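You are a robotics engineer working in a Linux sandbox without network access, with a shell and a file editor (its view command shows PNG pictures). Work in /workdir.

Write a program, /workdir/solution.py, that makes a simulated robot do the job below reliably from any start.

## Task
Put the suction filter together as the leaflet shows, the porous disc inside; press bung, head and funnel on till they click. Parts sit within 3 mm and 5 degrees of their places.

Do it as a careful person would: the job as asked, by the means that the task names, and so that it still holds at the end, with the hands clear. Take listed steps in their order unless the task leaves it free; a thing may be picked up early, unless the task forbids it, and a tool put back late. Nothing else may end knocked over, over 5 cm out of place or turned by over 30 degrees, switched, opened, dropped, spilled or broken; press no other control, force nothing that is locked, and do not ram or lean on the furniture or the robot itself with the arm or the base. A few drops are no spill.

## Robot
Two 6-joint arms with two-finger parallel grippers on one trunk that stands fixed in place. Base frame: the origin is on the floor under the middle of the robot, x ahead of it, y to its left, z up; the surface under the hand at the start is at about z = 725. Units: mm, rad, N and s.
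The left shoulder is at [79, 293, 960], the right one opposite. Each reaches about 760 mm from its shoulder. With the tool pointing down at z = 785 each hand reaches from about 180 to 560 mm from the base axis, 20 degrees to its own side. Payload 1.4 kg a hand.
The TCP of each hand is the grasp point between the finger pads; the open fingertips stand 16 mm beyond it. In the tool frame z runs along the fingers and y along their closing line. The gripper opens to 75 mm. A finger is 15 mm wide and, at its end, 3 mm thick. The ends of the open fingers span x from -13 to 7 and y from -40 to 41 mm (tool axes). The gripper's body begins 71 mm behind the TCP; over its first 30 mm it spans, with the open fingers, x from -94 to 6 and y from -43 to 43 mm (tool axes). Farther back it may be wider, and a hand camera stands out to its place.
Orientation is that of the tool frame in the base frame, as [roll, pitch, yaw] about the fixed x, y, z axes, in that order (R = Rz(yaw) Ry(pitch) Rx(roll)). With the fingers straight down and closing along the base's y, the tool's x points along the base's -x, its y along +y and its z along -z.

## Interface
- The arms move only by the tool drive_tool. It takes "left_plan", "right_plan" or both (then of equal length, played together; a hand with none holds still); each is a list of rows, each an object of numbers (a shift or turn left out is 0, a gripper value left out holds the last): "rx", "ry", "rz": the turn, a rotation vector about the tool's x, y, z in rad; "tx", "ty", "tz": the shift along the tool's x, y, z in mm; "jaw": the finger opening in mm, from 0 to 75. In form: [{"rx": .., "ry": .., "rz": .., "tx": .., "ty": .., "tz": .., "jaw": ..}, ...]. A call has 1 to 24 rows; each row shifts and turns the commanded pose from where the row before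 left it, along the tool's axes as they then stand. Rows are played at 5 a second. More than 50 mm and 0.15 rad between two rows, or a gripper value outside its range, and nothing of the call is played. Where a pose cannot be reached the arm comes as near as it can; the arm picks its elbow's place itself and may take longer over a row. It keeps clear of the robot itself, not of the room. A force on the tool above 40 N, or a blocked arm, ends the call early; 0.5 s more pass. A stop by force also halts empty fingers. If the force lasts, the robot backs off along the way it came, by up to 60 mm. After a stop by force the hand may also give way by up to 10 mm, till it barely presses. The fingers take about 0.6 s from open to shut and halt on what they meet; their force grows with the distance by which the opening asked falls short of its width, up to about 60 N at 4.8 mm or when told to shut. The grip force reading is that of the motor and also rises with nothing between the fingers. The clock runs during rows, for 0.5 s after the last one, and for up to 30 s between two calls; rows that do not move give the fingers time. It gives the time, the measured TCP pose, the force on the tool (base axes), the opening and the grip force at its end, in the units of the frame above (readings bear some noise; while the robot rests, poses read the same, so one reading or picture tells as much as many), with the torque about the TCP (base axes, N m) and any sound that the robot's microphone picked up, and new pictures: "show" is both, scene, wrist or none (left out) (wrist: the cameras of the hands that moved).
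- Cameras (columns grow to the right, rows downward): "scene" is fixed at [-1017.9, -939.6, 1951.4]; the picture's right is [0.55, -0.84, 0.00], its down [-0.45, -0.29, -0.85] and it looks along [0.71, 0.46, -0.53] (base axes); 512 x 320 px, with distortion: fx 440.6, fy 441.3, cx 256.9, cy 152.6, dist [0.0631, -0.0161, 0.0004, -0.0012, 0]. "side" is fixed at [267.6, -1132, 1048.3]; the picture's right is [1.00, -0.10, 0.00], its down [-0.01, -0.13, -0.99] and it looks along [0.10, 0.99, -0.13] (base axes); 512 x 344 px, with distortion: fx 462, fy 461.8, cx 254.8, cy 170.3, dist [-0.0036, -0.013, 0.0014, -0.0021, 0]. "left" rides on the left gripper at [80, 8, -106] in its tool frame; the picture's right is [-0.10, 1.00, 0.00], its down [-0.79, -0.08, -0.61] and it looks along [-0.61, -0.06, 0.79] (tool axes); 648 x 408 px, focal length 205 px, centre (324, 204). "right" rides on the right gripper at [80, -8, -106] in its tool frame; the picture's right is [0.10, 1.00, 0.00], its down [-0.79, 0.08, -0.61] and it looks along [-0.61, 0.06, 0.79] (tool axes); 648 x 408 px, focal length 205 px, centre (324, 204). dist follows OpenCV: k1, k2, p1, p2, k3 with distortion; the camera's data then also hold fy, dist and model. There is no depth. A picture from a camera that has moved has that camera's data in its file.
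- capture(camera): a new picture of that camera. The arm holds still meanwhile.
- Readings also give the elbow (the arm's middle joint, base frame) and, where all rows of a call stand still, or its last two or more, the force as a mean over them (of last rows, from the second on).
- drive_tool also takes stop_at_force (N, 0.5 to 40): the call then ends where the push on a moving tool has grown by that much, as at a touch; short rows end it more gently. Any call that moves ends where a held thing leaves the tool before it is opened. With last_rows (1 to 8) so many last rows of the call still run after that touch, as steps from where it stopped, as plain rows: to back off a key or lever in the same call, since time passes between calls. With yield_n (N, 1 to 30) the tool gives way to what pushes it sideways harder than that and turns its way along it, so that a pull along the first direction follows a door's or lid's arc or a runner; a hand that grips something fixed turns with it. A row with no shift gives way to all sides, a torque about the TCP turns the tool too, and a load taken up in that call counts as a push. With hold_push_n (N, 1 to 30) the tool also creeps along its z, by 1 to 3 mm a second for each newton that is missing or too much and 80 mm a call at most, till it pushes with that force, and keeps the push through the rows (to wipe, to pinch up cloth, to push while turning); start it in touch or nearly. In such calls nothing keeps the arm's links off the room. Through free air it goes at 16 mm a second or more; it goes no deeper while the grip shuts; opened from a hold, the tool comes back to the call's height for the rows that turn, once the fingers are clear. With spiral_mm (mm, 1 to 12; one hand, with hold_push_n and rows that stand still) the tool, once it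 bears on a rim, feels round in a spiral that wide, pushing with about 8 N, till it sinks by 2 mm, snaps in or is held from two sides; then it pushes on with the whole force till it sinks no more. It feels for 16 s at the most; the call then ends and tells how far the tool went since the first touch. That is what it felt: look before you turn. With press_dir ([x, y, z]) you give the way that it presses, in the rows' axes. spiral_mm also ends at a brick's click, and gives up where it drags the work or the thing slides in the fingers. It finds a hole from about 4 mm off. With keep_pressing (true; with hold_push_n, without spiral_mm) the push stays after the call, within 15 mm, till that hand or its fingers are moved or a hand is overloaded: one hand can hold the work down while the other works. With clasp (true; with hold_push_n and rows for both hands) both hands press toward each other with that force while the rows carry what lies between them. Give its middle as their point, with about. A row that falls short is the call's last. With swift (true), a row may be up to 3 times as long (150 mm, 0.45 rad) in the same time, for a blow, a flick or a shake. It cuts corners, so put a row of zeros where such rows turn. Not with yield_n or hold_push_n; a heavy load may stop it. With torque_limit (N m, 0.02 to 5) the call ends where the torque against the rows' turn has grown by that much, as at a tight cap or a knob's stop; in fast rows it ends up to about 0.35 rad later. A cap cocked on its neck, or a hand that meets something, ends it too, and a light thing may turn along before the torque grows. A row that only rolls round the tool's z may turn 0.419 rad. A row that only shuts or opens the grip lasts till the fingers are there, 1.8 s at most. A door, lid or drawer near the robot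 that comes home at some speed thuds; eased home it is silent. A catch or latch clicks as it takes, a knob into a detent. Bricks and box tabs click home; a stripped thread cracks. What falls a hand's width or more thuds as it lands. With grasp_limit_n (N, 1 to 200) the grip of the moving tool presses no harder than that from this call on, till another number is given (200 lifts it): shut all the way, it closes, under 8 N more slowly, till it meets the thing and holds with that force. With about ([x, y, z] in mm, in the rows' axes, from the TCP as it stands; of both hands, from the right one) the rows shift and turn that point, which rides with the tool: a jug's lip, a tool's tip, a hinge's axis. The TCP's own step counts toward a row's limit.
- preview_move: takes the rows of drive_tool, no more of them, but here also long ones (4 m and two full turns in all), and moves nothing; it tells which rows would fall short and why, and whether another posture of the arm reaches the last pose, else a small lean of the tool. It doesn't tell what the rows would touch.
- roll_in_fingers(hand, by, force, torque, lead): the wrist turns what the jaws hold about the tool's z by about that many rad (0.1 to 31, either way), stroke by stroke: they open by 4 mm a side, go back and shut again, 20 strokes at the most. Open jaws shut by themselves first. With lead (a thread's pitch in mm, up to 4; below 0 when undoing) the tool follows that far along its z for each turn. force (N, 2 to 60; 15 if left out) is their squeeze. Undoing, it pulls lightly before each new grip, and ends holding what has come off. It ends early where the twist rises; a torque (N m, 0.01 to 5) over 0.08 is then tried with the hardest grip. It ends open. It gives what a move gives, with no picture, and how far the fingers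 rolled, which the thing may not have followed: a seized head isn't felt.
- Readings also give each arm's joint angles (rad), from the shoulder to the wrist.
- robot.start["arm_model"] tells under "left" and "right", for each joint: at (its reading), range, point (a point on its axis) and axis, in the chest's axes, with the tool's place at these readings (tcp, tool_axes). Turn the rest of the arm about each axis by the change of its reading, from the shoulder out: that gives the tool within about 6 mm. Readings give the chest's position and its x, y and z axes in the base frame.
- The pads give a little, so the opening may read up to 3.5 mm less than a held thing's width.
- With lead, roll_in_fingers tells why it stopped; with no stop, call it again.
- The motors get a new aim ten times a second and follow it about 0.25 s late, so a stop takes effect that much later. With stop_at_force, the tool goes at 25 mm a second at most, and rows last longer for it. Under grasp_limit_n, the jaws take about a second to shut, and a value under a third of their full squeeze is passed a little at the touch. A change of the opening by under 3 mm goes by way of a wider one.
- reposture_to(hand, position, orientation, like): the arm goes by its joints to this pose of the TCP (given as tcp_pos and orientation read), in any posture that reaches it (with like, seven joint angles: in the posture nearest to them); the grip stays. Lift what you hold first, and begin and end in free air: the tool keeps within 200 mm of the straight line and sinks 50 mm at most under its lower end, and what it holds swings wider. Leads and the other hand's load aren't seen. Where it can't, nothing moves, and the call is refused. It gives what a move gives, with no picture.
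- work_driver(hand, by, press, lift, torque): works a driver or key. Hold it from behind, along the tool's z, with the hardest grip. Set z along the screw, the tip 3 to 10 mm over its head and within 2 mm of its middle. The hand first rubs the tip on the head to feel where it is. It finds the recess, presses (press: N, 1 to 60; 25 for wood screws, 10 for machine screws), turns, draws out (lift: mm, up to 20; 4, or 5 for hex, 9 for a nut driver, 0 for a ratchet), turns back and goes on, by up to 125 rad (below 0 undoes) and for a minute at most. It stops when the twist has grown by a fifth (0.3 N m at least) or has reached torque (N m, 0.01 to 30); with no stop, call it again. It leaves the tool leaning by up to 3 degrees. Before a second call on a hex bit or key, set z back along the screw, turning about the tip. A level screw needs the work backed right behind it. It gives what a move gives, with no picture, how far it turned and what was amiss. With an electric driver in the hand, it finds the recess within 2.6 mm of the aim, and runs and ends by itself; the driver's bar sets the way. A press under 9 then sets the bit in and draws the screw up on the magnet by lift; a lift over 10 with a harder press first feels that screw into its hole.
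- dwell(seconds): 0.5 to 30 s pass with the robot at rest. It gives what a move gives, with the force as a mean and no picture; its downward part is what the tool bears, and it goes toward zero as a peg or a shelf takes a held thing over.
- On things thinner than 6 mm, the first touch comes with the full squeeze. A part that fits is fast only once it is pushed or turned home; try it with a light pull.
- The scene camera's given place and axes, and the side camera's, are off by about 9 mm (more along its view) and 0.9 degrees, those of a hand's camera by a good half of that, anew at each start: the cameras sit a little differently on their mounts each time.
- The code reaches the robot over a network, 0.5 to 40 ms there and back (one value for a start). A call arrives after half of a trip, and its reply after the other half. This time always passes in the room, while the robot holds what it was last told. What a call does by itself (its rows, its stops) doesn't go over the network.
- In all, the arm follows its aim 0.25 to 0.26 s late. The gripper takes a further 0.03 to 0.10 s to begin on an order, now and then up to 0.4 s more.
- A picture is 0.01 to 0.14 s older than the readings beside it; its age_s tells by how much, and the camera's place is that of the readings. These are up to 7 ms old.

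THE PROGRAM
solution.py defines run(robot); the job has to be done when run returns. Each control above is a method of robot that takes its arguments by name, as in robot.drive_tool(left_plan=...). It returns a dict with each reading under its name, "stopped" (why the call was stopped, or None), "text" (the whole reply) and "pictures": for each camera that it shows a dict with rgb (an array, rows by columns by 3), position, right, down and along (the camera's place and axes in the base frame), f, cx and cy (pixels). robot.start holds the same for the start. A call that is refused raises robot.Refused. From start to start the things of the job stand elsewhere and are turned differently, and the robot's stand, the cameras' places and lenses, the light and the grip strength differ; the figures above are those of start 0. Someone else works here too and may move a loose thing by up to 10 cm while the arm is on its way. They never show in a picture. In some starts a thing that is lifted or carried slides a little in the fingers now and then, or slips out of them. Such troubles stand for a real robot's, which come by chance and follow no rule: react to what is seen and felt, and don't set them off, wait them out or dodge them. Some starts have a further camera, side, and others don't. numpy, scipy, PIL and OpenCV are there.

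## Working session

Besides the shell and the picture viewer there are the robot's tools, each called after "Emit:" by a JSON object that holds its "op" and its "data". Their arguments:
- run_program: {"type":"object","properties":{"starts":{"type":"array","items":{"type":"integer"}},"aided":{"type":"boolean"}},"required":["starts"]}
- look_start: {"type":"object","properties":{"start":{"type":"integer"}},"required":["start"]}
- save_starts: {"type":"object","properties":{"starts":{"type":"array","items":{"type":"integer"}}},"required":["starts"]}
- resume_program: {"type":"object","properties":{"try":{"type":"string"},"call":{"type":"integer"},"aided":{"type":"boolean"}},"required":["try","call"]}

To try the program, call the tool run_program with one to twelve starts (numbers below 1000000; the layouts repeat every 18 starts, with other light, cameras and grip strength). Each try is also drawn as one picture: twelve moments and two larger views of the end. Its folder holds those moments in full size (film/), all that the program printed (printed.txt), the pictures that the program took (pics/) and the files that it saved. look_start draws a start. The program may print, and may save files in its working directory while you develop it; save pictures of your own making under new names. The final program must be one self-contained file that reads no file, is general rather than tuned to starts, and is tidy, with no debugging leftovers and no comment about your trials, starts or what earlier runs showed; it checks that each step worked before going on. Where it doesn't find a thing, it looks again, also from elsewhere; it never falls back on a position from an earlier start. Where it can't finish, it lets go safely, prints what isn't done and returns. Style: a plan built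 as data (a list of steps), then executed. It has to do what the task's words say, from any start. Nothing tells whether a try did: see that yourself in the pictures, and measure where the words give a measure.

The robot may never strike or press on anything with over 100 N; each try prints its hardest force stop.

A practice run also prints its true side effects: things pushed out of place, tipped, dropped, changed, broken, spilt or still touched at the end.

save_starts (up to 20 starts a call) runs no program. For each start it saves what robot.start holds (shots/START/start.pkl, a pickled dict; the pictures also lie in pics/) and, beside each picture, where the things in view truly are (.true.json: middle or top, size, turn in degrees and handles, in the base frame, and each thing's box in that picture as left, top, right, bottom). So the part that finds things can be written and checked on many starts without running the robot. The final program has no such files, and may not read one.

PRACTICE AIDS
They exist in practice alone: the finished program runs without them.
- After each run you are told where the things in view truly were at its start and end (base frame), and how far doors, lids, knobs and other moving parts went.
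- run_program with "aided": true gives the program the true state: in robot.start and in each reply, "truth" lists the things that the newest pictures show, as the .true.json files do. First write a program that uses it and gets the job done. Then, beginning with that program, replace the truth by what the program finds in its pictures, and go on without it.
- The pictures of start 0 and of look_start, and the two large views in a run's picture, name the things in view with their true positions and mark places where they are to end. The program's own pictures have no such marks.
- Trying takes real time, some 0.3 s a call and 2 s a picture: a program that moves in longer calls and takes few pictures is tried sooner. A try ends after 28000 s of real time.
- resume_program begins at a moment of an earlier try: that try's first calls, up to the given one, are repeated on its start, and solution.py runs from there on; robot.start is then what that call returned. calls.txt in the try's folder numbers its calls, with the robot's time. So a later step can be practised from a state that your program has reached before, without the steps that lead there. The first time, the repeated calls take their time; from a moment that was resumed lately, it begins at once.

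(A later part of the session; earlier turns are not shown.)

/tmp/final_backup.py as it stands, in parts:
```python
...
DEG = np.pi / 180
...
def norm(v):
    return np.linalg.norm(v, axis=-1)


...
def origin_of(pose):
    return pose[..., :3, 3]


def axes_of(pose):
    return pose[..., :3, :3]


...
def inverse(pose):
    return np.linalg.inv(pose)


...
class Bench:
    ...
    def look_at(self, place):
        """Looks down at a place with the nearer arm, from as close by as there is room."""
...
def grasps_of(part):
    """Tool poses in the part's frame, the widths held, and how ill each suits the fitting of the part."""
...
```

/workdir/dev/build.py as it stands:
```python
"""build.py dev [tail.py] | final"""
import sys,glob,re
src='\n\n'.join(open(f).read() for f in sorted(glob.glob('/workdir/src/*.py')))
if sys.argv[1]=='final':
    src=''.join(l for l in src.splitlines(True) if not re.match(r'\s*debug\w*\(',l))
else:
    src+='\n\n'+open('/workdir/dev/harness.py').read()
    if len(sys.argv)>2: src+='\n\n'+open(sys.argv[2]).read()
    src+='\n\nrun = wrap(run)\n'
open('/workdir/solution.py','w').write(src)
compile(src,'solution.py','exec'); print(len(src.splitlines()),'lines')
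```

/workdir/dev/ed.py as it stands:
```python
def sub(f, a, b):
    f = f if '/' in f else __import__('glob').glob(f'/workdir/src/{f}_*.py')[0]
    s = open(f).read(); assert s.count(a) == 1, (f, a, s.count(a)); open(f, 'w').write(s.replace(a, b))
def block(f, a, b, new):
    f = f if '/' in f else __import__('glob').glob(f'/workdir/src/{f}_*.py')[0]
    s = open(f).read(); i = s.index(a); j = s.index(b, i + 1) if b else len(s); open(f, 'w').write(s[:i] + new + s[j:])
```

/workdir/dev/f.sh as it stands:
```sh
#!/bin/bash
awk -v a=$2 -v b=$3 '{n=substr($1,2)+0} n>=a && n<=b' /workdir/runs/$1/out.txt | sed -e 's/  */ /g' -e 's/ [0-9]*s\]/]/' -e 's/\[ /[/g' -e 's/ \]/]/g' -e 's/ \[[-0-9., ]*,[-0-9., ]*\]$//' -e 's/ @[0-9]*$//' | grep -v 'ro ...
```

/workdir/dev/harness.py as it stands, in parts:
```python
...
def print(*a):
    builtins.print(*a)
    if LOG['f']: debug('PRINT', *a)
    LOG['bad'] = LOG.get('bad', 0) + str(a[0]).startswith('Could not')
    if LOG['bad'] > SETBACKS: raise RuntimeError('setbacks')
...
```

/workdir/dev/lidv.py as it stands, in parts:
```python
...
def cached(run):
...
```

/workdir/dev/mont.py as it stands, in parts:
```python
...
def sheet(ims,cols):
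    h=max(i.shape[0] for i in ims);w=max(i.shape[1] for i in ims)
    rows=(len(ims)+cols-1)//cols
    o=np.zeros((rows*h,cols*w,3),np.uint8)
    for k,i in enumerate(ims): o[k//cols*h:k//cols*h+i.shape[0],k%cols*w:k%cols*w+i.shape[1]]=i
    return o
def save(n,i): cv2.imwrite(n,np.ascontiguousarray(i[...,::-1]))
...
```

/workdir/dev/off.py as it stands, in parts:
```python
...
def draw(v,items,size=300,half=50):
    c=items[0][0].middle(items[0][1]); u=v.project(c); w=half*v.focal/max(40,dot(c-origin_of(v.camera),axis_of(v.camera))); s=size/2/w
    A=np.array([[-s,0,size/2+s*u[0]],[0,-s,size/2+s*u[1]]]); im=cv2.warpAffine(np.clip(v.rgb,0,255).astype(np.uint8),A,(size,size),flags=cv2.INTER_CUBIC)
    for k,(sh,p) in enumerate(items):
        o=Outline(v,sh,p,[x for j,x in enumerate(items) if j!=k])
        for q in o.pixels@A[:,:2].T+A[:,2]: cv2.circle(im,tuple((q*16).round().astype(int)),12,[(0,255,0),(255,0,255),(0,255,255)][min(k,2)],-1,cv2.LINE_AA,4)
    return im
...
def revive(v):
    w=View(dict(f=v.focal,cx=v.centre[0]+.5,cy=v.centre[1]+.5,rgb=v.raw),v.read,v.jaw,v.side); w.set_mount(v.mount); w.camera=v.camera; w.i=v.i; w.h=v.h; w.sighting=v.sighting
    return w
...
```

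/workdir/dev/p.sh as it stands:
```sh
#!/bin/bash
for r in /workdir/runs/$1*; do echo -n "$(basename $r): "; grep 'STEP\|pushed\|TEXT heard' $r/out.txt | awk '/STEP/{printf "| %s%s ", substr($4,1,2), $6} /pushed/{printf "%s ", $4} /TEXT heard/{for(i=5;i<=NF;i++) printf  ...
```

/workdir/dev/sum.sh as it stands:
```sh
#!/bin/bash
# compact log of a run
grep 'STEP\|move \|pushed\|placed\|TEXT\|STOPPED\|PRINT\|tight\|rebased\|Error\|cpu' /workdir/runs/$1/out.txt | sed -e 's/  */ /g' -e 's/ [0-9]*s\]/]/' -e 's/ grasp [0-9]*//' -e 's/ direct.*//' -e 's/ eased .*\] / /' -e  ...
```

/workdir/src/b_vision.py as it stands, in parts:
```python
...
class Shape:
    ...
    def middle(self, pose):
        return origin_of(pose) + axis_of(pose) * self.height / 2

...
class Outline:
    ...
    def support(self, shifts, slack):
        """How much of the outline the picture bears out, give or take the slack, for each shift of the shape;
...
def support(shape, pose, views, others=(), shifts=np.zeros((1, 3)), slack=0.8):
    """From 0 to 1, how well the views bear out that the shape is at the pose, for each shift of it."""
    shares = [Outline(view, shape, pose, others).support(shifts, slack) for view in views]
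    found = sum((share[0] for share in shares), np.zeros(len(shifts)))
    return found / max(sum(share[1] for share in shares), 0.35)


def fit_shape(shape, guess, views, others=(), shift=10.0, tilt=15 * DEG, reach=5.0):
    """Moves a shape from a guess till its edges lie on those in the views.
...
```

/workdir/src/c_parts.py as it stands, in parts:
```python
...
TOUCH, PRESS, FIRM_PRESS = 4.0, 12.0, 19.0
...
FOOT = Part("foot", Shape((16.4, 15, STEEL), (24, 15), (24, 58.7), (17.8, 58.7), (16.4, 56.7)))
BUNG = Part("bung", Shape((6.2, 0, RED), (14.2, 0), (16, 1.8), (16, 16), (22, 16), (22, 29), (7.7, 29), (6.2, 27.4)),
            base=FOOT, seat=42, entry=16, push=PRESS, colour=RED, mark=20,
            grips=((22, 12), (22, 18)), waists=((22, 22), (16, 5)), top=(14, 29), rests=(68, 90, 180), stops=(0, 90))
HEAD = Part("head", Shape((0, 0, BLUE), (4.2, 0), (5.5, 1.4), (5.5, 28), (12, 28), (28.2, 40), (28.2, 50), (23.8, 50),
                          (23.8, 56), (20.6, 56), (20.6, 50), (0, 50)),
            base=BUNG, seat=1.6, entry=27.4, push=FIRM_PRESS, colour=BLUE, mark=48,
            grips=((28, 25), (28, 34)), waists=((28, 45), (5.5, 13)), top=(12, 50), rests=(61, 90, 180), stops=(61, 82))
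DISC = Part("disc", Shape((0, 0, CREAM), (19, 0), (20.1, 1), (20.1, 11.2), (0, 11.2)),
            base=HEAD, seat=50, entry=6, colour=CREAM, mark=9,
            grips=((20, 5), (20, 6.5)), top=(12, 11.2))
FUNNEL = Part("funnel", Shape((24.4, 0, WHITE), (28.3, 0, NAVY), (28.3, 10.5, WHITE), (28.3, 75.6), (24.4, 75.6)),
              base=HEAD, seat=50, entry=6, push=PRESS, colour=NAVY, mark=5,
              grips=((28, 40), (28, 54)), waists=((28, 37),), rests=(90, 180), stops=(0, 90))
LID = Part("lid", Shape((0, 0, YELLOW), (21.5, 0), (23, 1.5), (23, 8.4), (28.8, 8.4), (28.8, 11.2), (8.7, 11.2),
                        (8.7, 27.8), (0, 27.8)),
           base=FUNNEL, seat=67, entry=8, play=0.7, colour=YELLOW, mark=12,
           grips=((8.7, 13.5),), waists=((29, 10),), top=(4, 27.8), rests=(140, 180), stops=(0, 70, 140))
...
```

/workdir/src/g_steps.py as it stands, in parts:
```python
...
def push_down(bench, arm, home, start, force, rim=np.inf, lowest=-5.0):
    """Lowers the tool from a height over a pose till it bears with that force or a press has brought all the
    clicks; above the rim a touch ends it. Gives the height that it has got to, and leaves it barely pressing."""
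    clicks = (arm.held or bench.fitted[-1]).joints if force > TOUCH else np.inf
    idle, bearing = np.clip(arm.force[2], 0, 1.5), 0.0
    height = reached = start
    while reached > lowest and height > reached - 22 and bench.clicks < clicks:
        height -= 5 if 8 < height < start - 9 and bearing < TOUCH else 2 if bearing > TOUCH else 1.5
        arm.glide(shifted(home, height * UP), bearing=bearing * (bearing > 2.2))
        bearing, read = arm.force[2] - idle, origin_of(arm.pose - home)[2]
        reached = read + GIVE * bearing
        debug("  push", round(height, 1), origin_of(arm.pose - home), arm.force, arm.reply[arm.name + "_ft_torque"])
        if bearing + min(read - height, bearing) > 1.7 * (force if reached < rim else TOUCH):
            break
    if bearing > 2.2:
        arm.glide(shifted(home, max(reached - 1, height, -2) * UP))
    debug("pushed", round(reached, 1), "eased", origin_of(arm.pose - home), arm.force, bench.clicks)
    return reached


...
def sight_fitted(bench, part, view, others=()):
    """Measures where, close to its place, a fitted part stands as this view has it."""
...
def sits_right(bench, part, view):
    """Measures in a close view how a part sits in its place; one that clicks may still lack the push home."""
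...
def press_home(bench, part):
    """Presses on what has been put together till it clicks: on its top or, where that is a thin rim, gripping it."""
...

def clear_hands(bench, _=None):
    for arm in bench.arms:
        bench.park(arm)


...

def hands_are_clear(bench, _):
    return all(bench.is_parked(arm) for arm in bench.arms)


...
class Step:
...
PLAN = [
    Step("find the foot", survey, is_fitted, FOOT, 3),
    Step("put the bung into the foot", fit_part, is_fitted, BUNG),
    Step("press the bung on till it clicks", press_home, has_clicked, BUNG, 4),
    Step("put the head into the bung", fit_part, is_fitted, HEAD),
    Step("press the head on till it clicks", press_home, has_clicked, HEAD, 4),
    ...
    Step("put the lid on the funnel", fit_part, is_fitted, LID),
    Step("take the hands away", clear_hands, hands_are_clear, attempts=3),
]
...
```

```bash
cd /workdir && cat > /tmp/e.py <<'EOF'
from ed import *
sub('g', '''    clicks = (arm.held or bench.fitted[-1]).joints if force > TOUCH else np.inf
''', '''    joints = (arm.held or bench.fitted[-1]).joints
    clicks = joints if force > TOUCH and bench.clicks < joints else np.inf
''')
sub('g', '''till it bears with that force or a press has brought all the
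    clicks;''', '''till it bears with that force or a press has brought the missing
    clicks;''')
sub('g', '''def clear_hands(''', '''def straighten(bench, top):
    """Presses a leaning filter flat onto its seats, and measures its top anew."""
    press_home(bench, top)
    sight_fitted(bench, top, bench.look_at(top.shape.middle(top.place)))


def clear_hands(''')
sub('g', '''def hands_are_clear(''', '''def stands_straight(bench, top):
    return top in bench.fitted and norm(origin_of(bench.poses[top] - top.place)[:2]) < 2.4


def hands_are_clear(''')
sub('g', '''    Step("take the hands away"''', '''    Step("press the filter straight", straighten, stands_straight, LID, 2),
    Step("take the hands away"''')
EOF
PYTHONPATH=dev python /tmp/e.py; cat dev/x_seed.py; cat > dev/x_lean.py <<'EOF'
_survey = survey
def survey2(bench, foot):
    _survey(bench, foot)
    bench.sounds[:] = ['snap'] * 3
    for p in (BUNG, HEAD, DISC, FUNNEL, LID):
        bench.poses[p] = p.place
    bench.fitted += [BUNG, HEAD, DISC, FUNNEL]
    sits_right(bench, LID, bench.look_at(LID.shape.middle(LID.place)))
    bench.fitted.append(LID)
PLAN[0] = Step("find the foot", survey2, is_fitted, FOOT, 3)
EOF
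python dev/build.py dev dev/x_lean.py
```

```text
_init=Bench.__init__
def _seeded(self,robot):
    robot.start=dict(robot.start,**robot.drive_tool(left_plan=[STILL]*2,right_plan=[STILL]*2,show='wrist'))
    _init(self,robot); self.sounds+=['snap']*SEED
Bench.__init__=_seeded
SEED=1
1837 lines
```

Emit:
{"op": "resume_program", "data": {"try": "037_start5554", "call": 310}}

```text
start 5554: the program ran to its end; ended at 528 s after 0 calls; force stops 0; side effects: none; picture: runs/038_start5554/film.png
truly, at the start (base frame, mm): porous disc middle [389.0, 355.0, 735.0], turned 149.0 degrees; funnel lid middle [431.0, -41.0, 747.0], turned 69.0 degrees; rubber bung middle [336.0, 224.0, 744.0], turned 102.0 degrees; filter head middle [331.0, -156.0, 753.0], turned -64.0 degrees; filter funnel middle [511.0, 324.0, 770.0], turned 107.0 degrees; filter set board middle [480.0, 90.0, 743.0], turned -90.0 degrees; suction foot middle [507.0, 90.0, 762.0], turned -90.0 degrees
truly, at the end (base frame, mm): porous disc middle [504.0, 91.0, 833.0], turned 78.0 degrees; funnel lid middle [501.0, 90.0, 908.0], turned 94.0 degrees; rubber bung middle [505.0, 90.0, 790.0], turned 8.0 degrees; filter head middle [505.0, 90.0, 805.0], turned -34.0 degrees; filter funnel middle [503.0, 90.0, 864.0], turned 81.0 degrees; folded teal t-shirt middle [474.0, -469.0, 754.0], turned -89.0 degrees; folded teal t-shirt middle [491.0, -464.0, 734.0], turned -91.0 degrees
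truly, parts that move: brown sample box left lid wing turns from 90 (shut) to 0 (open) degrees: 0 at the start, 0 to 0 on the way, 0 at the end; brown sample box left front ear turns from 90 (shut) to 0 (open) degrees: 0 at the start, 0 to 0 on the way, 0 at the end
ABORT KeyError('left')
```

```bash
cd /workdir && cat dev/x_seed.py >> dev/x_lean.py && python dev/build.py dev dev/x_lean.py
```

```text
1843 lines
```

Emit:
{"op": "resume_program", "data": {"try": "037_start5554", "call": 310}}

```text
start 5554: the program ran to its end; ended at 618 s after 59 calls; force stops 0; side effects: none; picture: runs/039_start5554/film.png
truly, at the start (base frame, mm): porous disc middle [389.0, 355.0, 735.0], turned 149.0 degrees; funnel lid middle [431.0, -41.0, 747.0], turned 69.0 degrees; rubber bung middle [336.0, 224.0, 744.0], turned 102.0 degrees; filter head middle [331.0, -156.0, 753.0], turned -64.0 degrees; filter funnel middle [511.0, 324.0, 770.0], turned 107.0 degrees; filter set board middle [480.0, 90.0, 743.0], turned -90.0 degrees; suction foot middle [507.0, 90.0, 762.0], turned -90.0 degrees
truly, at the end (base frame, mm): funnel lid middle [506.0, 89.0, 907.0], turned 94.0 degrees; rubber bung middle [505.0, 90.0, 790.0], turned 8.0 degrees; filter head middle [506.0, 90.0, 804.0], turned -34.0 degrees; filter funnel middle [506.0, 90.0, 864.0], turned 81.0 degrees; folded teal t-shirt middle [474.0, -469.0, 754.0], turned -89.0 degrees; folded teal t-shirt middle [491.0, -464.0, 734.0], turned -91.0 degrees
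The suction filter is put together.
```

```bash
cd /workdir && dev/f.sh 039_start5554 22 200
```

```text
[22] left True [0.07 0.01 0.01 -0.1 0.33 -0.06]
[22] left True [-0.11 -0.03 0. 0.09 -0.41 0.18]
[22] left True [0.05 0.01 -0.01 0.01 0.08 -0.12]
[22] right True [0.02 0.02 -0.01 0.02 -0.01 -0.03]
[22] right True [0.01 -0.06 0.01 0.08 0.1 0.15]
[22] right True [-0.02 0.02 0. -0.05 -0.08 -0.1]
[27] base funnel [22.77 -0.93 139.26] tilt 0.0 [-0. -0.] 
[27] placed 1.11 [-2.95 0.49 0.62] lid [19.82 -0.44 182.98] tilt 1.3 [-1.27 0.17] 
[27] STEP press the filter straight 1
[31] base lid [20.05 -0.46 182.64] tilt 0.0 [-0. 0.] 
[32] miss [4.06 2.38 -3.42] [0. 0. 0.] [0.87 -1.09 1.22]
[33] miss [1.55 1.68 -1.32] [2.84 1.67 -2.4] [0.39 -0.42 1.25]
[34] miss [-0.06 1.38 -0.53] [3.92 2.84 -3.32] [-0.81 0.29 1.17]
[35] miss [0.78 0.36 1.9] [3.88 3.81 -3.69] [2.04 -1.1 0.84]
[36] base lid [20.48 0.21 182.58] tilt 0.0 [-0. 0.] 
[37] miss [0.73 0.37 1.82] [3.88 3.81 -3.69] [0.8 -0.55 0.63]
[38] miss [-0. 0.68 -0.01] [4.39 4.07 -2.42] [1.79 -1.1 1.47]
[39] push 2.6 [-0.32 -0.63 2.6] [0.55 -0.37 0.62]
[40] push 1.1 [0.07 -0.71 2.11] [2.1 -0.79 2.84]
[41] push -0.4 [2.92 -1.87 1.47] [2.98 -1.15 4.91]
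[42] push -1.9 [2.49 -1.86 1.07] [3.26 -1.57 5.92]
[43] push -3.9 [2.52 -1.55 0.8] [0.8 -0.91 5.23]
[44] push -5.4 [3.5 -1.63 0.46] [1.73 -0.69 7.03]
[45] push -7.4 [4.39 -2.22 -0.01] [1.01 -0.4 9.51]
[46] push -9.4 [4.37 -1.89 -0.75] [-3.01 1.5 8.84]
[47] TEXT heard: pop
[47] push -11.4 [3.97 -2.5 -1.46] [-1.36 0.97 11.74]
[48] push -13.4 [4.16 -1.98 -1.71] [-2.89 1.55 12.61]
[49] push -15.4 [4.43 -1.76 -2.03] [-0.18 0.67 17.08]
[50] push -17.4 [4.12 -0.43 -2.54] [-0.2 0.17 18.88]
[51] push -19.4 [3.55 -1.46 -3.16] [-2.75 1.57 19.19]
[52] TEXT heard: snap
[52] pushed -0.9 eased [3.72 -1.13 1.31] [-3.94 1.45 -0.87] 3
[57] base lid [25.07 -1.45 182.61] tilt 0.0 [0. -0.] 
[57] STEP take the hands away 1
[59] PRINT The suction filter is put together.
[59] cpu 6.760649973
```

```bash
cd /workdir && python dev/build.py final && python dev/lint.py && cp solution.py /tmp/final_backup.py && python dev/build.py dev && python dev/mock.py '[1]' 2>&1 | tail -3; df -h /workdir | tail -1
```

```text
1750 lines
[]
1825 lines
== 1
The suction filter is put together.
  on ['foot', 'bung', 'head', 'disc', 'funnel', 'lid'] 4 hits 0 calls 220 t 303 cpu 42
/dev/vda        252G   15G   68G  18% /
```

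Emit:
{"op": "run_program", "data": {"starts": [6015,6028,6040,6151,6262,6373,6485,6596,6707,6818,6930,7044]}}

```text
start 6015: the program ran to its end; ended at 482 s after 286 calls; force stops 0; side effects: none; picture: runs/040_start6015/film.png
truly, at the start (base frame, mm): porous disc middle [233.0, 133.0, 731.0], turned 70.0 degrees; funnel lid middle [315.0, -282.0, 747.0], turned 150.0 degrees; rubber bung middle [400.0, 55.0, 747.0], turned 158.0 degrees; filter head middle [455.0, -230.0, 761.0], turned -164.0 degrees; filter funnel middle [226.0, -75.0, 762.0], turned 8.0 degrees; suction foot middle [407.0, -60.0, 762.0], turned -90.0 degrees; filter set board middle [380.0, -60.0, 743.0], turned -90.0 degrees; suction filter leaflet middle [658.0, -128.0, 858.0], turned -87.0 degrees; folded teal t-shirt middle [374.0, -619.0, 754.0], turned -89.0 degrees; folded teal t-shirt middle [391.0, -614.0, 734.0], turned -91.0 degrees
truly, at the end (base frame, mm): porous disc middle [405.0, -60.0, 832.0], turned -59.0 degrees; funnel lid middle [405.0, -60.0, 907.0], turned 141.0 degrees; rubber bung middle [405.0, -60.0, 790.0], turned 139.0 degrees; filter head middle [405.0, -60.0, 804.0], turned -74.0 degrees; filter funnel middle [405.0, -60.0, 864.0], turned 168.0 degrees; folded teal t-shirt middle [374.0, -619.0, 754.0], turned -89.0 degrees; folded teal t-shirt middle [391.0, -614.0, 734.0], turned -91.0 degrees; suction foot middle [407.0, -60.0, 762.0], turned -90.0 degrees; filter set board middle [380.0, -60.0, 743.0], turned -90.0 degrees
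The funnel is no longer where it was.
Could not lay the disc into the head this time: something has been moved.
The suction filter is put together.

start 6028: the program ran to its end; ended at 422 s after 254 calls; force stops 0; side effects: none; picture: runs/040_start6028/film.png
truly, at the start (base frame, mm): porous disc middle [396.0, 94.0, 735.0], turned 117.0 degrees; funnel lid middle [389.0, -87.0, 739.0], turned -175.0 degrees; rubber bung middle [464.0, -86.0, 747.0], turned 9.0 degrees; filter head middle [377.0, -304.0, 753.0], turned 161.0 degrees; filter funnel middle [560.0, 134.0, 770.0], turned 47.0 degrees; filter set board middle [530.0, -60.0, 743.0], turned -90.0 degrees; suction foot middle [557.0, -60.0, 762.0], turned -90.0 degrees; folded teal t-shirt middle [524.0, -619.0, 754.0], turned -89.0 degrees; folded teal t-shirt middle [541.0, -614.0, 734.0], turned -91.0 degrees
truly, at the end (base frame, mm): porous disc middle [556.0, -60.0, 832.0], turned 126.0 degrees; funnel lid middle [555.0, -61.0, 907.0], turned -165.0 degrees; rubber bung middle [555.0, -60.0, 790.0], turned 2.0 degrees; filter head middle [556.0, -60.0, 804.0], turned 152.0 degrees; filter funnel middle [556.0, -60.0, 864.0], turned 28.0 degrees; folded teal t-shirt middle [524.0, -619.0, 754.0], turned -89.0 degrees; folded teal t-shirt middle [541.0, -614.0, 734.0], turned -91.0 degrees
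The suction filter is put together.

start 6040: the program ran to its end; ended at 298 s after 173 calls; force stops 0; side effects: none; picture: runs/040_start6040/film.png
truly, at the start (base frame, mm): porous disc middle [389.0, 355.0, 735.0], turned 149.0 degrees; funnel lid middle [431.0, -41.0, 747.0], turned 69.0 degrees; rubber bung middle [336.0, 224.0, 744.0], turned 102.0 degrees; filter head middle [331.0, -156.0, 753.0], turned -64.0 degrees; filter funnel middle [511.0, 324.0, 770.0], turned 106.0 degrees; filter set board middle [480.0, 90.0, 743.0], turned -90.0 degrees; suction foot middle [507.0, 90.0, 762.0], turned -90.0 degrees
truly, at the end (base frame, mm): porous disc middle [389.0, 355.0, 735.0], turned 149.0 degrees; funnel lid middle [431.0, -41.0, 747.0], turned 69.0 degrees; rubber bung middle [505.0, 90.0, 790.0], turned 10.0 degrees; filter head middle [625.0, -41.0, 743.0], turned -101.0 degrees; filter funnel middle [511.0, 324.0, 770.0], turned 106.0 degrees; suction foot middle [507.0, 90.0, 762.0], turned -90.0 degrees; filter set board middle [480.0, 90.0, 743.0], turned -90.0 degrees; suction filter leaflet middle [781.0, 92.0, 858.0], turned -107.0 degrees; sieve lid middle [630.0, -85.0, 442.0], turned -90.0 degrees; folded teal t-shirt middle [491.0, -464.0, 734.0], turned -91.0 degrees; folded teal t-shirt middle [474.0, -469.0, 754.0], turned -89.0 degrees; sieve pan middle [630.0, -220.0, 447.0], turned -90.0 degrees
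Could not put the head into the bung this time: the head does not sit right.
Could not put the head into the bung this time: no hand can get at the head.
Could not put the head into the bung this time: no hand can get at the head.
Could not put the head into the bung this time: no hand can get at the head.
Could not put the head into the bung this time: no hand can get at the head.
Could not put the head into the bung this time: no hand can get at the head.
Could not put the head into the bung this time: no hand can get at the head.
Could not put the head into the bung this time: no hand can get at the head.
Could not put the head into the bung this time: no hand can get at the head.
Could not put the head into the bung this time: no hand can get at the head.
Could not put the head into the bung this time: no hand can get at the head.
ABORT RuntimeError('setbacks')

start 6151: the program ran to its end; ended at 482 s after 293 calls; force stops 0; side effects: none; picture: runs/040_start6151/film.png
truly, at the start (base frame, mm): porous disc middle [297.0, 137.0, 735.0], turned 133.0 degrees; funnel lid middle [351.0, -165.0, 747.0], turned -143.0 degrees; rubber bung middle [507.0, 217.0, 747.0], turned 104.0 degrees; filter head middle [317.0, -70.0, 761.0], turned -163.0 degrees; filter funnel middle [447.0, 108.0, 770.0], turned 77.0 degrees; suction foot middle [457.0, -10.0, 762.0], turned -90.0 degrees; filter set board middle [430.0, -10.0, 743.0], turned -90.0 degrees
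truly, at the end (base frame, mm): porous disc middle [456.0, -10.0, 832.0], turned 178.0 degrees; funnel lid middle [457.0, -9.0, 907.0], turned -143.0 degrees; rubber bung middle [455.0, -10.0, 790.0], turned 74.0 degrees; filter head middle [456.0, -10.0, 804.0], turned 178.0 degrees; filter funnel middle [456.0, -10.0, 864.0], turned 86.0 degrees; folded teal t-shirt middle [424.0, -569.0, 754.0], turned -89.0 degrees; folded teal t-shirt middle [441.0, -564.0, 734.0], turned -91.0 degrees
The disc is no longer where it was.
Could not lay the disc into the head this time: something has been moved.
The suction filter is put together.

start 6262: the program ran to its end; ended at 466 s after 276 calls; force stops 0; side effects: none; picture: runs/040_start6262/film.png
truly, at the start (base frame, mm): porous disc middle [396.0, 94.0, 735.0], turned 117.0 degrees; funnel lid middle [389.0, -87.0, 739.0], turned -175.0 degrees; rubber bung middle [464.0, -86.0, 747.0], turned 9.0 degrees; filter head middle [377.0, -304.0, 753.0], turned 161.0 degrees; filter funnel middle [560.0, 134.0, 770.0], turned 47.0 degrees; filter set board middle [530.0, -60.0, 743.0], turned -90.0 degrees; suction foot middle [557.0, -60.0, 762.0], turned -90.0 degrees
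truly, at the end (base frame, mm): porous disc middle [556.0, -60.0, 832.0], turned 117.0 degrees; funnel lid middle [555.0, -61.0, 908.0], turned -166.0 degrees; rubber bung middle [555.0, -60.0, 790.0], turned 10.0 degrees; filter head middle [555.0, -60.0, 804.0], turned -114.0 degrees; filter funnel middle [556.0, -60.0, 864.0], turned 27.0 degrees; folded teal t-shirt middle [524.0, -619.0, 754.0], turned -89.0 degrees; folded teal t-shirt middle [541.0, -614.0, 734.0], turned -91.0 degrees
The head is no longer where it was.
Could not put the head into the bung this time: something has been moved.
The suction filter is put together.

start 6373: the program ran to its end; ended at 442 s after 270 calls; force stops 0; side effects: none; picture: runs/040_start6373/film.png
truly, at the start (base frame, mm): porous disc middle [515.0, 267.0, 731.0], turned 90.0 degrees; funnel lid middle [323.0, -108.0, 747.0], turned 50.0 degrees; rubber bung middle [354.0, 148.0, 747.0], turned 89.0 degrees; filter head middle [351.0, -259.0, 761.0], turned -160.0 degrees; filter funnel middle [561.0, 29.0, 768.0], turned 2.0 degrees; suction foot middle [457.0, -10.0, 762.0], turned -90.0 degrees; filter set board middle [430.0, -10.0, 743.0], turned -90.0 degrees; suction filter leaflet middle [738.0, -3.0, 858.0], turned -102.0 degrees
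truly, at the end (base frame, mm): porous disc middle [455.0, -10.0, 832.0], turned 117.0 degrees; funnel lid middle [455.0, -10.0, 907.0], turned 41.0 degrees; rubber bung middle [455.0, -10.0, 790.0], turned 76.0 degrees; filter head middle [456.0, -10.0, 804.0], turned -152.0 degrees; filter funnel middle [456.0, -10.0, 864.0], turned -17.0 degrees; folded teal t-shirt middle [424.0, -569.0, 754.0], turned -89.0 degrees; folded teal t-shirt middle [441.0, -564.0, 734.0], turned -91.0 degrees
truly, parts that move: brown sample box left lid wing turns from 90 (shut) to 0 (open) degrees: 0 at the start, 0 to 0 on the way, 0 at the end; brown sample box left back ear turns from 90 (shut) to 0 (open) degrees: 0 at the start, 0 to 0 on the way, 0 at the end; brown sample box left side turns from 90 (shut) to 0 (open) degrees: 0 at the start, 0 to 0 on the way, 0 at the end
The suction filter is put together.

start 6485: the program ran to its end; ended at 595 s after 350 calls; force stops 0; side effects: none; picture: runs/040_start6485/film.png
truly, at the start (base frame, mm): porous disc middle [406.0, 99.0, 739.0], turned 175.0 degrees; funnel lid middle [387.0, -61.0, 747.0], turned 180.0 degrees; rubber bung middle [623.0, 268.0, 744.0], turned -80.0 degrees; filter head middle [551.0, -162.0, 761.0], turned 34.0 degrees; filter funnel middle [412.0, 250.0, 770.0], turned -13.0 degrees; folded teal t-shirt middle [474.0, -519.0, 754.0], turned -89.0 degrees; folded teal t-shirt middle [491.0, -514.0, 734.0], turned -91.0 degrees; suction foot middle [507.0, 40.0, 762.0], turned -90.0 degrees; filter set board middle [480.0, 40.0, 743.0], turned -90.0 degrees
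truly, at the end (base frame, mm): porous disc middle [506.0, 40.0, 833.0], turned -176.0 degrees; funnel lid middle [505.0, 39.0, 908.0], turned -129.0 degrees; rubber bung middle [505.0, 40.0, 790.0], turned -49.0 degrees; filter head middle [506.0, 40.0, 805.0], turned 23.0 degrees; filter funnel middle [506.0, 39.0, 865.0], turned -35.0 degrees; folded teal t-shirt middle [474.0, -519.0, 754.0], turned -89.0 degrees; folded teal t-shirt middle [491.0, -514.0, 734.0], turned -91.0 degrees
truly, parts that move: brown sample box left lid wing turns from 90 (shut) to 0 (open) degrees: 0 at the start, 0 to 0 on the way, 0 at the end
Could not put the bung into the foot this time: the left arm was stopped (stopped in row 8 (left hand): the held thing left the tool; the commanded pose is now the measured one).
Could not put the bung into the foot this time: the bung lies otherwise than it seemed from afar.
The lid is no longer where it was.
Could not put the lid on the funnel this time: something has been moved.
The suction filter is put together.

start 6596: the program ran to its end; ended at 472 s after 280 calls; force stops 0; side effects: none; picture: runs/040_start6596/film.png
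truly, at the start (base frame, mm): porous disc middle [311.0, -17.0, 738.0], turned 105.0 degrees; funnel lid middle [441.0, -204.0, 747.0], turned -141.0 degrees; rubber bung middle [299.0, 127.0, 743.0], turned 156.0 degrees; filter head middle [284.0, -199.0, 753.0], turned -158.0 degrees; filter funnel middle [450.0, 329.0, 762.0], turned -64.0 degrees; suction foot middle [457.0, 40.0, 762.0], turned -90.0 degrees; filter set board middle [430.0, 40.0, 743.0], turned -90.0 degrees; suction filter leaflet middle [721.0, 106.0, 858.0], turned -100.0 degrees
truly, at the end (base frame, mm): porous disc middle [455.0, 41.0, 832.0], turned -143.0 degrees; funnel lid middle [455.0, 40.0, 907.0], turned -129.0 degrees; rubber bung middle [455.0, 40.0, 790.0], turned -164.0 degrees; filter head middle [455.0, 40.0, 804.0], turned 172.0 degrees; filter funnel middle [455.0, 40.0, 864.0], turned -95.0 degrees; folded teal t-shirt middle [424.0, -519.0, 754.0], turned -89.0 degrees; folded teal t-shirt middle [441.0, -514.0, 734.0], turned -91.0 degrees
Could not put the lid on the funnel this time: the right arm was stopped (stopped in row 9 (right hand): the held thing left the tool; the commanded pose is now the measured one).
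The suction filter is put together.

start 6707: the program ran to its end; ended at 516 s after 300 calls; force stops 0; side effects: none; picture: runs/040_start6707/film.png
truly, at the start (base frame, mm): porous disc middle [510.0, 181.0, 735.0], turned 88.0 degrees; funnel lid middle [420.0, -181.0, 747.0], turned 93.0 degrees; rubber bung middle [241.0, 83.0, 744.0], turned -87.0 degrees; filter head middle [283.0, -19.0, 761.0], turned 51.0 degrees; filter funnel middle [327.0, 225.0, 770.0], turned 117.0 degrees; suction foot middle [407.0, 40.0, 762.0], turned -90.0 degrees; filter set board middle [380.0, 40.0, 743.0], turned -90.0 degrees; suction filter leaflet middle [689.0, 62.0, 858.0], turned -88.0 degrees
truly, at the end (base frame, mm): porous disc middle [406.0, 40.0, 832.0], turned 46.0 degrees; funnel lid middle [406.0, 39.0, 908.0], turned 121.0 degrees; rubber bung middle [405.0, 40.0, 790.0], turned 125.0 degrees; filter head middle [405.0, 40.0, 804.0], turned 70.0 degrees; filter funnel middle [406.0, 40.0, 864.0], turned 137.0 degrees; folded teal t-shirt middle [374.0, -519.0, 754.0], turned -89.0 degrees; folded teal t-shirt middle [391.0, -514.0, 734.0], turned -91.0 degrees
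The suction filter is put together.

start 6818: the program ran to its end; ended at 404 s after 252 calls; force stops 0; side effects: none; picture: runs/040_start6818/film.png
truly, at the start (base frame, mm): porous disc middle [321.0, 113.0, 739.0], turned 100.0 degrees; funnel lid middle [375.0, -312.0, 747.0], turned 14.0 degrees; rubber bung middle [395.0, 132.0, 747.0], turned 132.0 degrees; filter head middle [469.0, 83.0, 761.0], turned 174.0 degrees; filter funnel middle [318.0, -136.0, 770.0], turned -85.0 degrees; suction foot middle [457.0, -110.0, 762.0], turned -90.0 degrees; filter set board middle [430.0, -110.0, 743.0], turned -90.0 degrees; suction filter leaflet middle [694.0, -133.0, 858.0], turned -84.0 degrees
truly, at the end (base frame, mm): porous disc middle [456.0, -110.0, 832.0], turned 70.0 degrees; funnel lid middle [455.0, -111.0, 907.0], turned 53.0 degrees; rubber bung middle [455.0, -110.0, 790.0], turned 111.0 degrees; filter head middle [455.0, -110.0, 804.0], turned 164.0 degrees; filter funnel middle [455.0, -110.0, 864.0], turned -114.0 degrees; folded teal t-shirt middle [424.0, -669.0, 754.0], turned -89.0 degrees; folded teal t-shirt middle [441.0, -664.0, 734.0], turned -91.0 degrees; filter set board middle [430.0, -110.0, 743.0], turned -90.0 degrees; suction foot middle [457.0, -110.0, 762.0], turned -90.0 degrees
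The suction filter is put together.

start 6930: the program ran to its end; ended at 450 s after 276 calls; force stops 0; side effects: none; picture: runs/040_start6930/film.png
truly, at the start (base frame, mm): porous disc middle [286.0, -27.0, 731.0], turned 170.0 degrees; funnel lid middle [364.0, -186.0, 747.0], turned 78.0 degrees; rubber bung middle [484.0, 229.0, 747.0], turned -126.0 degrees; filter head middle [535.0, -143.0, 761.0], turned 152.0 degrees; filter funnel middle [299.0, 176.0, 768.0], turned 101.0 degrees; suction foot middle [457.0, 40.0, 762.0], turned -90.0 degrees; filter set board middle [430.0, 40.0, 743.0], turned -90.0 degrees; suction filter leaflet middle [729.0, -31.0, 858.0], turned -93.0 degrees
truly, at the end (base frame, mm): funnel lid middle [455.0, 40.0, 907.0], turned 68.0 degrees; rubber bung middle [455.0, 40.0, 790.0], turned -145.0 degrees; filter head middle [455.0, 40.0, 804.0], turned -168.0 degrees; filter funnel middle [456.0, 40.0, 864.0], turned 151.0 degrees; folded teal t-shirt middle [424.0, -519.0, 754.0], turned -89.0 degrees; folded teal t-shirt middle [441.0, -514.0, 734.0], turned -91.0 degrees
truly, parts that move: brown sample box left lid wing turns from 90 (shut) to 0 (open) degrees: 0 at the start, 0 to 0 on the way, 0 at the end; brown sample box left back ear turns from 90 (shut) to 0 (open) degrees: 0 at the start, 0 to 0 on the way, 0 at the end; brown sample box left front ear turns from 90 (shut) to 0 (open) degrees: 0 at the start, 0 to 0 on the way, 0 at the end
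The bung is no longer where it was.
Could not put the bung into the foot this time: something has been moved.
The suction filter is put together.

start 7044: the program ran to its end; ended at 434 s after 267 calls; force stops 0; side effects: none; picture: runs/040_start7044/film.png
truly, at the start (base frame, mm): porous disc middle [473.0, 53.0, 739.0], turned -68.0 degrees; funnel lid middle [392.0, -204.0, 747.0], turned 120.0 degrees; rubber bung middle [510.0, 159.0, 747.0], turned 134.0 degrees; filter head middle [402.0, -84.0, 761.0], turned -141.0 degrees; filter funnel middle [314.0, 87.0, 762.0], turned 153.0 degrees; filter set board middle [480.0, -60.0, 743.0], turned -90.0 degrees; suction foot middle [507.0, -60.0, 762.0], turned -90.0 degrees
truly, at the end (base frame, mm): porous disc middle [505.0, -61.0, 832.0], turned -77.0 degrees; funnel lid middle [504.0, -61.0, 908.0], turned 130.0 degrees; rubber bung middle [505.0, -60.0, 790.0], turned 113.0 degrees; filter head middle [505.0, -60.0, 804.0], turned -142.0 degrees; filter funnel middle [505.0, -60.0, 864.0], turned 123.0 degrees; folded teal t-shirt middle [474.0, -619.0, 754.0], turned -89.0 degrees; folded teal t-shirt middle [491.0, -614.0, 734.0], turned -91.0 degrees
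The suction filter is put together.
```

```bash
cd /workdir && dev/p.sh 040; dev/sum.sh 040_start6040 | sed -n 8,22p; dev/f.sh 040_start6040 92 125 | grep -v '^\[[0-9]*\] head' | head -50
```

```text
040_start6015: | pubung 5.8 | prbung S 0.0 | puhead S 0.2 | ladisc | ladisc 4.3 | pufunnel P 4.5 S SP S -1.3 | pulid 1.3  
040_start6028: | pubung 3.9 | prbung S 0.7 | puhead S -0.5 | ladisc 1.7 | pufunnel SP S P -0.7 S | pulid 0.2  
040_start6040: | pubung S -0.3 | puhead 24.2 23.1 21.2 | puhead | puhead | puhead | puhead | puhead | puhead | puhead | puhead | puhead | puhead 
040_start6151: | pubung 4.2 | prbung S -0.5 | puhead S P 0.2 S | ladisc | ladisc 1.8 | pufunnel SP S -0.8 | pulid P 1.6 | prfunnel S 0.4  
040_start6262: | pubung 3.1 | prbung S 0.2 | puhead T | puhead S -0.9 | ladisc 1.5 | pufunnel S 0.2 | pulid 1.5  
040_start6373: | pubung 5.9 | prbung S 1.0 | puhead S -0.5 | ladisc 3.2 P | prhead S 1.4 | pufunnel S 0.1 | pulid 1.6  
040_start6485: | pubung | pubung | pubung 0.8 | pubung 13.5 2.3 | prbung S 0.7 | puhead S -0.2 | ladisc 1.7 | pufunnel SP S 0.6 | pulid | pulid 1.4  
040_start6596: | pubung 4.7 | prbung S -0.3 | puhead S -0.2 | ladisc 1.8 | pufunnel S 0.1 | pulid | pulid 0.9  
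040_start6707: | pubung 1.4 | pubung 13.5 2.8 | prbung S 0.5 | puhead S -0.2 | ladisc P S 3.4 | pufunnel S 0.3 | pulid P 1.6 | prfunnel S 1.4  
040_start6818: | pubung 4.9 | prbung S -0.2 | puhead S -0.7 | ladisc 0.6 | pufunnel SP S P -0.4 S | pulid 1.8  
040_start6930: | pubung | pubung 4.8 | prbung S -0.1 | puhead S -0.9 | ladisc 1.7 | pufunnel S -0.3 | pulid 1.5  
040_start7044: | pubung 1.7 | prbung S 0.5 | puhead S -0.9 | ladisc P S 5.4 3.6 | pufunnel S -0.1 | pulid 1.8  
[68] move head 0 lean 30.0 costs 2.5 3.7 6.2
[103] pushed 24.2 1
[117] pushed 23.1 1
[137] pushed 21.2 1
[140] placed 0.22 [ -1.12 -11.52 26.13] head [ 24.43 -11.91 105.79] tilt 22.5 [21.82 1.86] 
[140] PRINT Could not put the head into the bung this time: the head does not sit right.
[140] STEP put the head into the bung 2
[140] move head 0 lean -30.0 costs inf 10.8 inf
[140] move head 0 lean -30.0 costs inf 11.1 inf
[146] PRINT Could not put the head into the bung this time: no hand can get at the head.
[146] STEP put the head into the bung 3
[146] move head 0 lean -30.0 costs inf 10.8 inf
[146] move head 0 lean -30.0 costs inf 11.1 inf
[149] PRINT Could not put the head into the bung this time: no hand can get at the head.
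[149] STEP put the head into the bung 4
[92] miss [-0.11 0.48 -0.33] [3.2 -1.16 -1.11] [-0.03 -0.02 0.79]
[93] held head [34.34 -6.26 106.81] tilt 4.2 [-4.23 -0.17] 
[93] base bung [25.17 -1.23 64.9] tilt 0.0 [-0. -0.] 
[94] miss [-4.24 -0.77 -1.18] [3.2 -1.16 -1.11] [-0.61 0.01 0.67]
[95] miss [2.16 -2. 3.3] [0.24 -1.7 -1.94] [2.63 -1.24 -0.57]
[96] miss [-2.5 0.78 -1.44] [1.75 -3.1 0.37] [0.79 -0.45 0.27]
[97] miss [1.2 -0.77 1.57] [-0. -2.55 -0.64] [2.27 -0.81 -0.5]
[98] push 27.4 [-1.74 0.9 26.04] [1.84 -0.78 0.05]
[99] push 25.9 [-1.74 0.71 25.13] [1.14 -0.25 0.1]
[100] push 24.4 [-1.14 0.42 24.45] [0.19 -0.27 0.52]
[101] push 22.9 [-1.05 0.33 23.98] [1.74 -0.29 5.14]
[102] push 20.9 [-1.45 0.53 23.59] [-2.82 1.34 4.46]
[103] pushed 24.2 eased [-0.65 0.44 23.91] [-0.24 -0.15 3.46] 1
[105] held head [25.28 -1.69 109.38] tilt 1.1 [0.24 -1.04] 
[105] base bung [25.43 -1.04 64.69] tilt 0.0 [0. 0.] 
[106] miss [2.28 -1.24 2.49] [-0. -2.55 -0.64] [2.41 -1.03 -0.61]
[107] miss [-1.65 0.58 -0.82] [1.59 -3.42 1.1] [0.49 -0.46 -0.22]
[108] miss [0.85 -0.67 1.24] [0.44 -3.02 0.53] [2.45 -1.14 -0.77]
[109] miss [-0.37 0.11 0.] [1.04 -3.49 1.4] [0.56 -0.25 -0.49]
[110] push 27.4 [-0.35 -0.03 27.91] [0.13 -0.19 -0.16]
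[111] push 25.9 [-0.25 -0.13 27.5] [-1.49 0.59 0.16]
[112] push 24.4 [0.06 -0.02 26.53] [0.36 -0.44 0.57]
[113] push 22.9 [-0.53 0.09 24.79] [-1.23 0.46 0.44]
[114] push 21.4 [-0.34 -0.72 24.61] [0.05 -0.32 0.65]
[115] push 19.9 [-0.02 -0.2 23.21] [-0.21 -0.05 0.65]
[116] push 18.4 [-0.02 -0.09 22.53] [-0.18 0.28 4.52]
[117] pushed 23.1 eased [0.27 -0.29 23.24] [-0.81 0.4 1.61] 1
[119] held head [26.06 -2.08 111.77] tilt 0.4 [0.34 0.22] 
[119] base bung [25.63 -0.3 64.7] tilt 0.0 [-0. 0.] 
[120] miss [3.14 0.79 1.9] [1.04 -3.49 1.4] [3.97 -1.48 -0.59]
[121] miss [-2.48 1.65 -2.26] [3.23 -2.94 2.73] [-0.81 0.18 -0.48]
[122] miss [1.52 -0.9 0.76] [1.5 -1.78 1.15] [2.84 -1.47 -0.7]
[123] miss [-0.74 0.51 -1.23] [2.57 -2.41 1.68] [0.42 -0.67 -0.28]
[124] push 27.4 [0.3 -0.34 29.3] [0.8 -0.31 0.46]
[125] push 25.9 [0.61 -0.22 28.3] [0.38 -0.21 0.59]
```

```bash
cd /workdir && dev/f.sh 040_start6040 126 140 | grep -v '^\[[0-9]*\] head' | head -16;  awk '{n=substr($1,2)+0} n>=80 && n<=140' runs/040_start6040/out.txt | grep 'held 0' | cut -c1-120; python - <<'EOF'
import cv2,numpy as np,glob
ims=[]
for f in sorted(glob.glob('/workdir/runs/040_start6040/d*_base.jpg')):
    n=int(f[-12:-9])
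    if 80<n<=140:
        im=cv2.imread(f)[380:660,520:800]
        im=cv2.resize((255*(im/255)**.7).astype(np.uint8),None,fx=1.5,fy=1.5,interpolation=cv2.INTER_CUBIC); cv2.putText(im,str(n),(5,20),0,.6,(0,255,255),2); ims.append(im)
while len(ims)%3: ims.append(ims[0]*0)
cv2.imwrite('/workdir/v/a.png',np.vstack([np.hstack(ims[i:i+3]) for i in range(0,len(ims),3)]))
EOF
```

```text
[126] push 24.4 [0.22 0.09 26.19] [-0.95 0.43 0.38]
[127] push 22.9 [0.63 0.1 25.49] [-1.56 0.64 0.61]
[128] push 21.4 [0.04 0.31 23.89] [-0.46 0.01 0.37]
[129] push 19.9 [-0.15 0.01 22.68] [-0.13 0. 1.92]
[130] push 18.4 [0.25 0.22 22.29] [-2.21 0.68 3.4]
[131] push 13.4 [0.76 0.03 20.93] [-2.58 1.2 11.09]
[132] push 11.4 [0.55 -0.17 20.49] [-2.45 0.86 11.66]
[133] push 9.4 [0.96 0.65 20.22] [-1.56 0.48 14.16]
[134] push 7.4 [1.26 0.05 19.82] [-2.43 1.12 16.39]
[135] push 5.4 [1.55 -0.36 18.93] [-3.02 1.36 18.43]
[136] push 3.4 [1.86 -0.14 18.56] [-2.11 0.88 20.48]
[137] pushed 21.2 eased [3.71 -1.46 22.63] [-0.69 0.47 1.16] 1
[140] base bung [25.54 -0.39 64.55] tilt 0.0 [0. -0.] 
[140] PRINT Could not put the head into the bung this time: the head does not sit right.
[140] STEP put the head into the bung 2
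[140] detected head 0.89
[84 155s] held 0.6 [-0.12  0.22  0.07  0.12 -0.75 -0.84] 54.6
[87 161s] held 0.5 [-0.05  0.16  0.03  0.34  0.12 -0.39] 54.6
[91 168s] held 0.48 [ 0.08 -0.13 -0.04 -0.08 -0.08 -0.05] 54.6
[93 172s] held 0.5 [-1.67 -4.42  0.97 -8.37 -0.86  9.05] 54.6
[105 194s] held 0.48 [-0.42  0.15  0.19 -0.33  0.08  0.06] 54.6
[119 216s] held 0.49 [ 0.61  0.01 -0.3  -0.16 -0.63  0.4 ] 54.6
```

View /workdir/v/a.png

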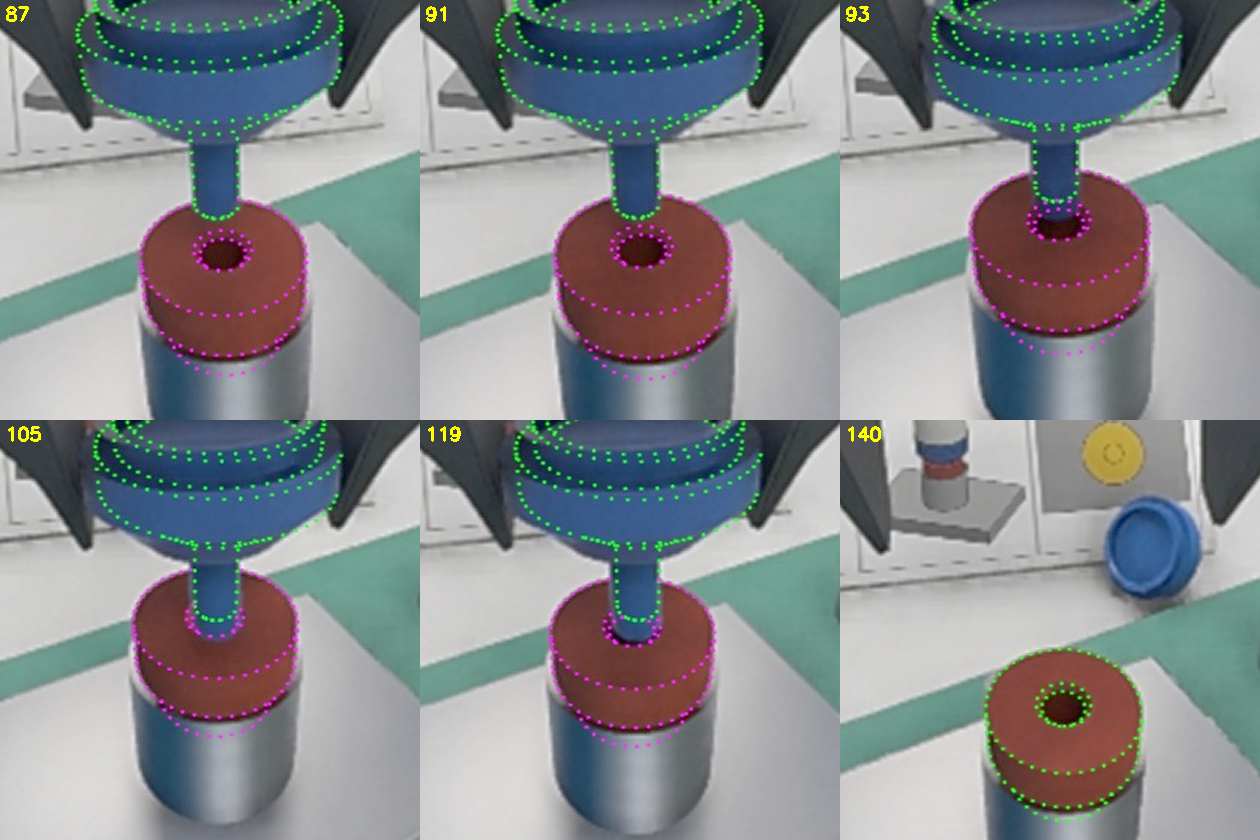

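```bash
cd /workdir/dev; grep "found head" ../runs/040_start6040/out.txt | sed -n 2,4p; cat > headp.py <<'EOF'
from lidv import *
ims=[]
def rect(v,pose,size=8):
    eye=(origin_of(v.camera)-origin_of(pose))@axes_of(pose); a=np.arctan2(eye[1],eye[0])+np.pi/2
    return a
for run,k in (('034_start1024',2),('037_start5110',2),('040_start6040',2),('040_start6028',1),('035_start3004',2),('036_start3016',2)):
    for key,vs in cached(run).items():
        if key[1]=='head' and len(vs)==4:
            hold=inverse(grasps_of(HEAD)[0][key[3]])
            for v in vs[:k+1]:
                v=revive(v); hold=fit_shape(HEAD.shape,hold,[v],shift=1.0,tilt=3*DEG,reach=3)
            print(run,key,support(HEAD.shape,hold,[v])); v.rgb=255*(np.clip(v.rgb,0,255)/255)**.6
            ims.append(draw(v,[(HEAD.shape,hold)],size=480,half=36))
save('/workdir/v/a.png',sheet(ims,3))
EOF
python headp.py
```

```text
[140 251s] found head [ 149.55 -134.7    15.54] tilt 60.3 [-9.31 48.9 ] 
[146 262s] found head [ 145.24 -131.46   18.92] tilt 61.1 [-8.35 49.45] 
[149 266s] found head [ 145.14 -131.1    19.14] tilt 61.5 [-8.4  49.66] 
034_start1024 (94, 'head', 45.0, 15) [0.5]
037_start5110 (91, 'head', 30.0, 12) [0.78]
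040_start6040 (68, 'head', 30.0, 12) [0.47]
040_start6028 (82, 'head', 30.0, 12) [0.68]
035_start3004 (98, 'head', 30.0, 12) [0.72]
036_start3016 (73, 'head', 30.0, 12) [0.52]
```

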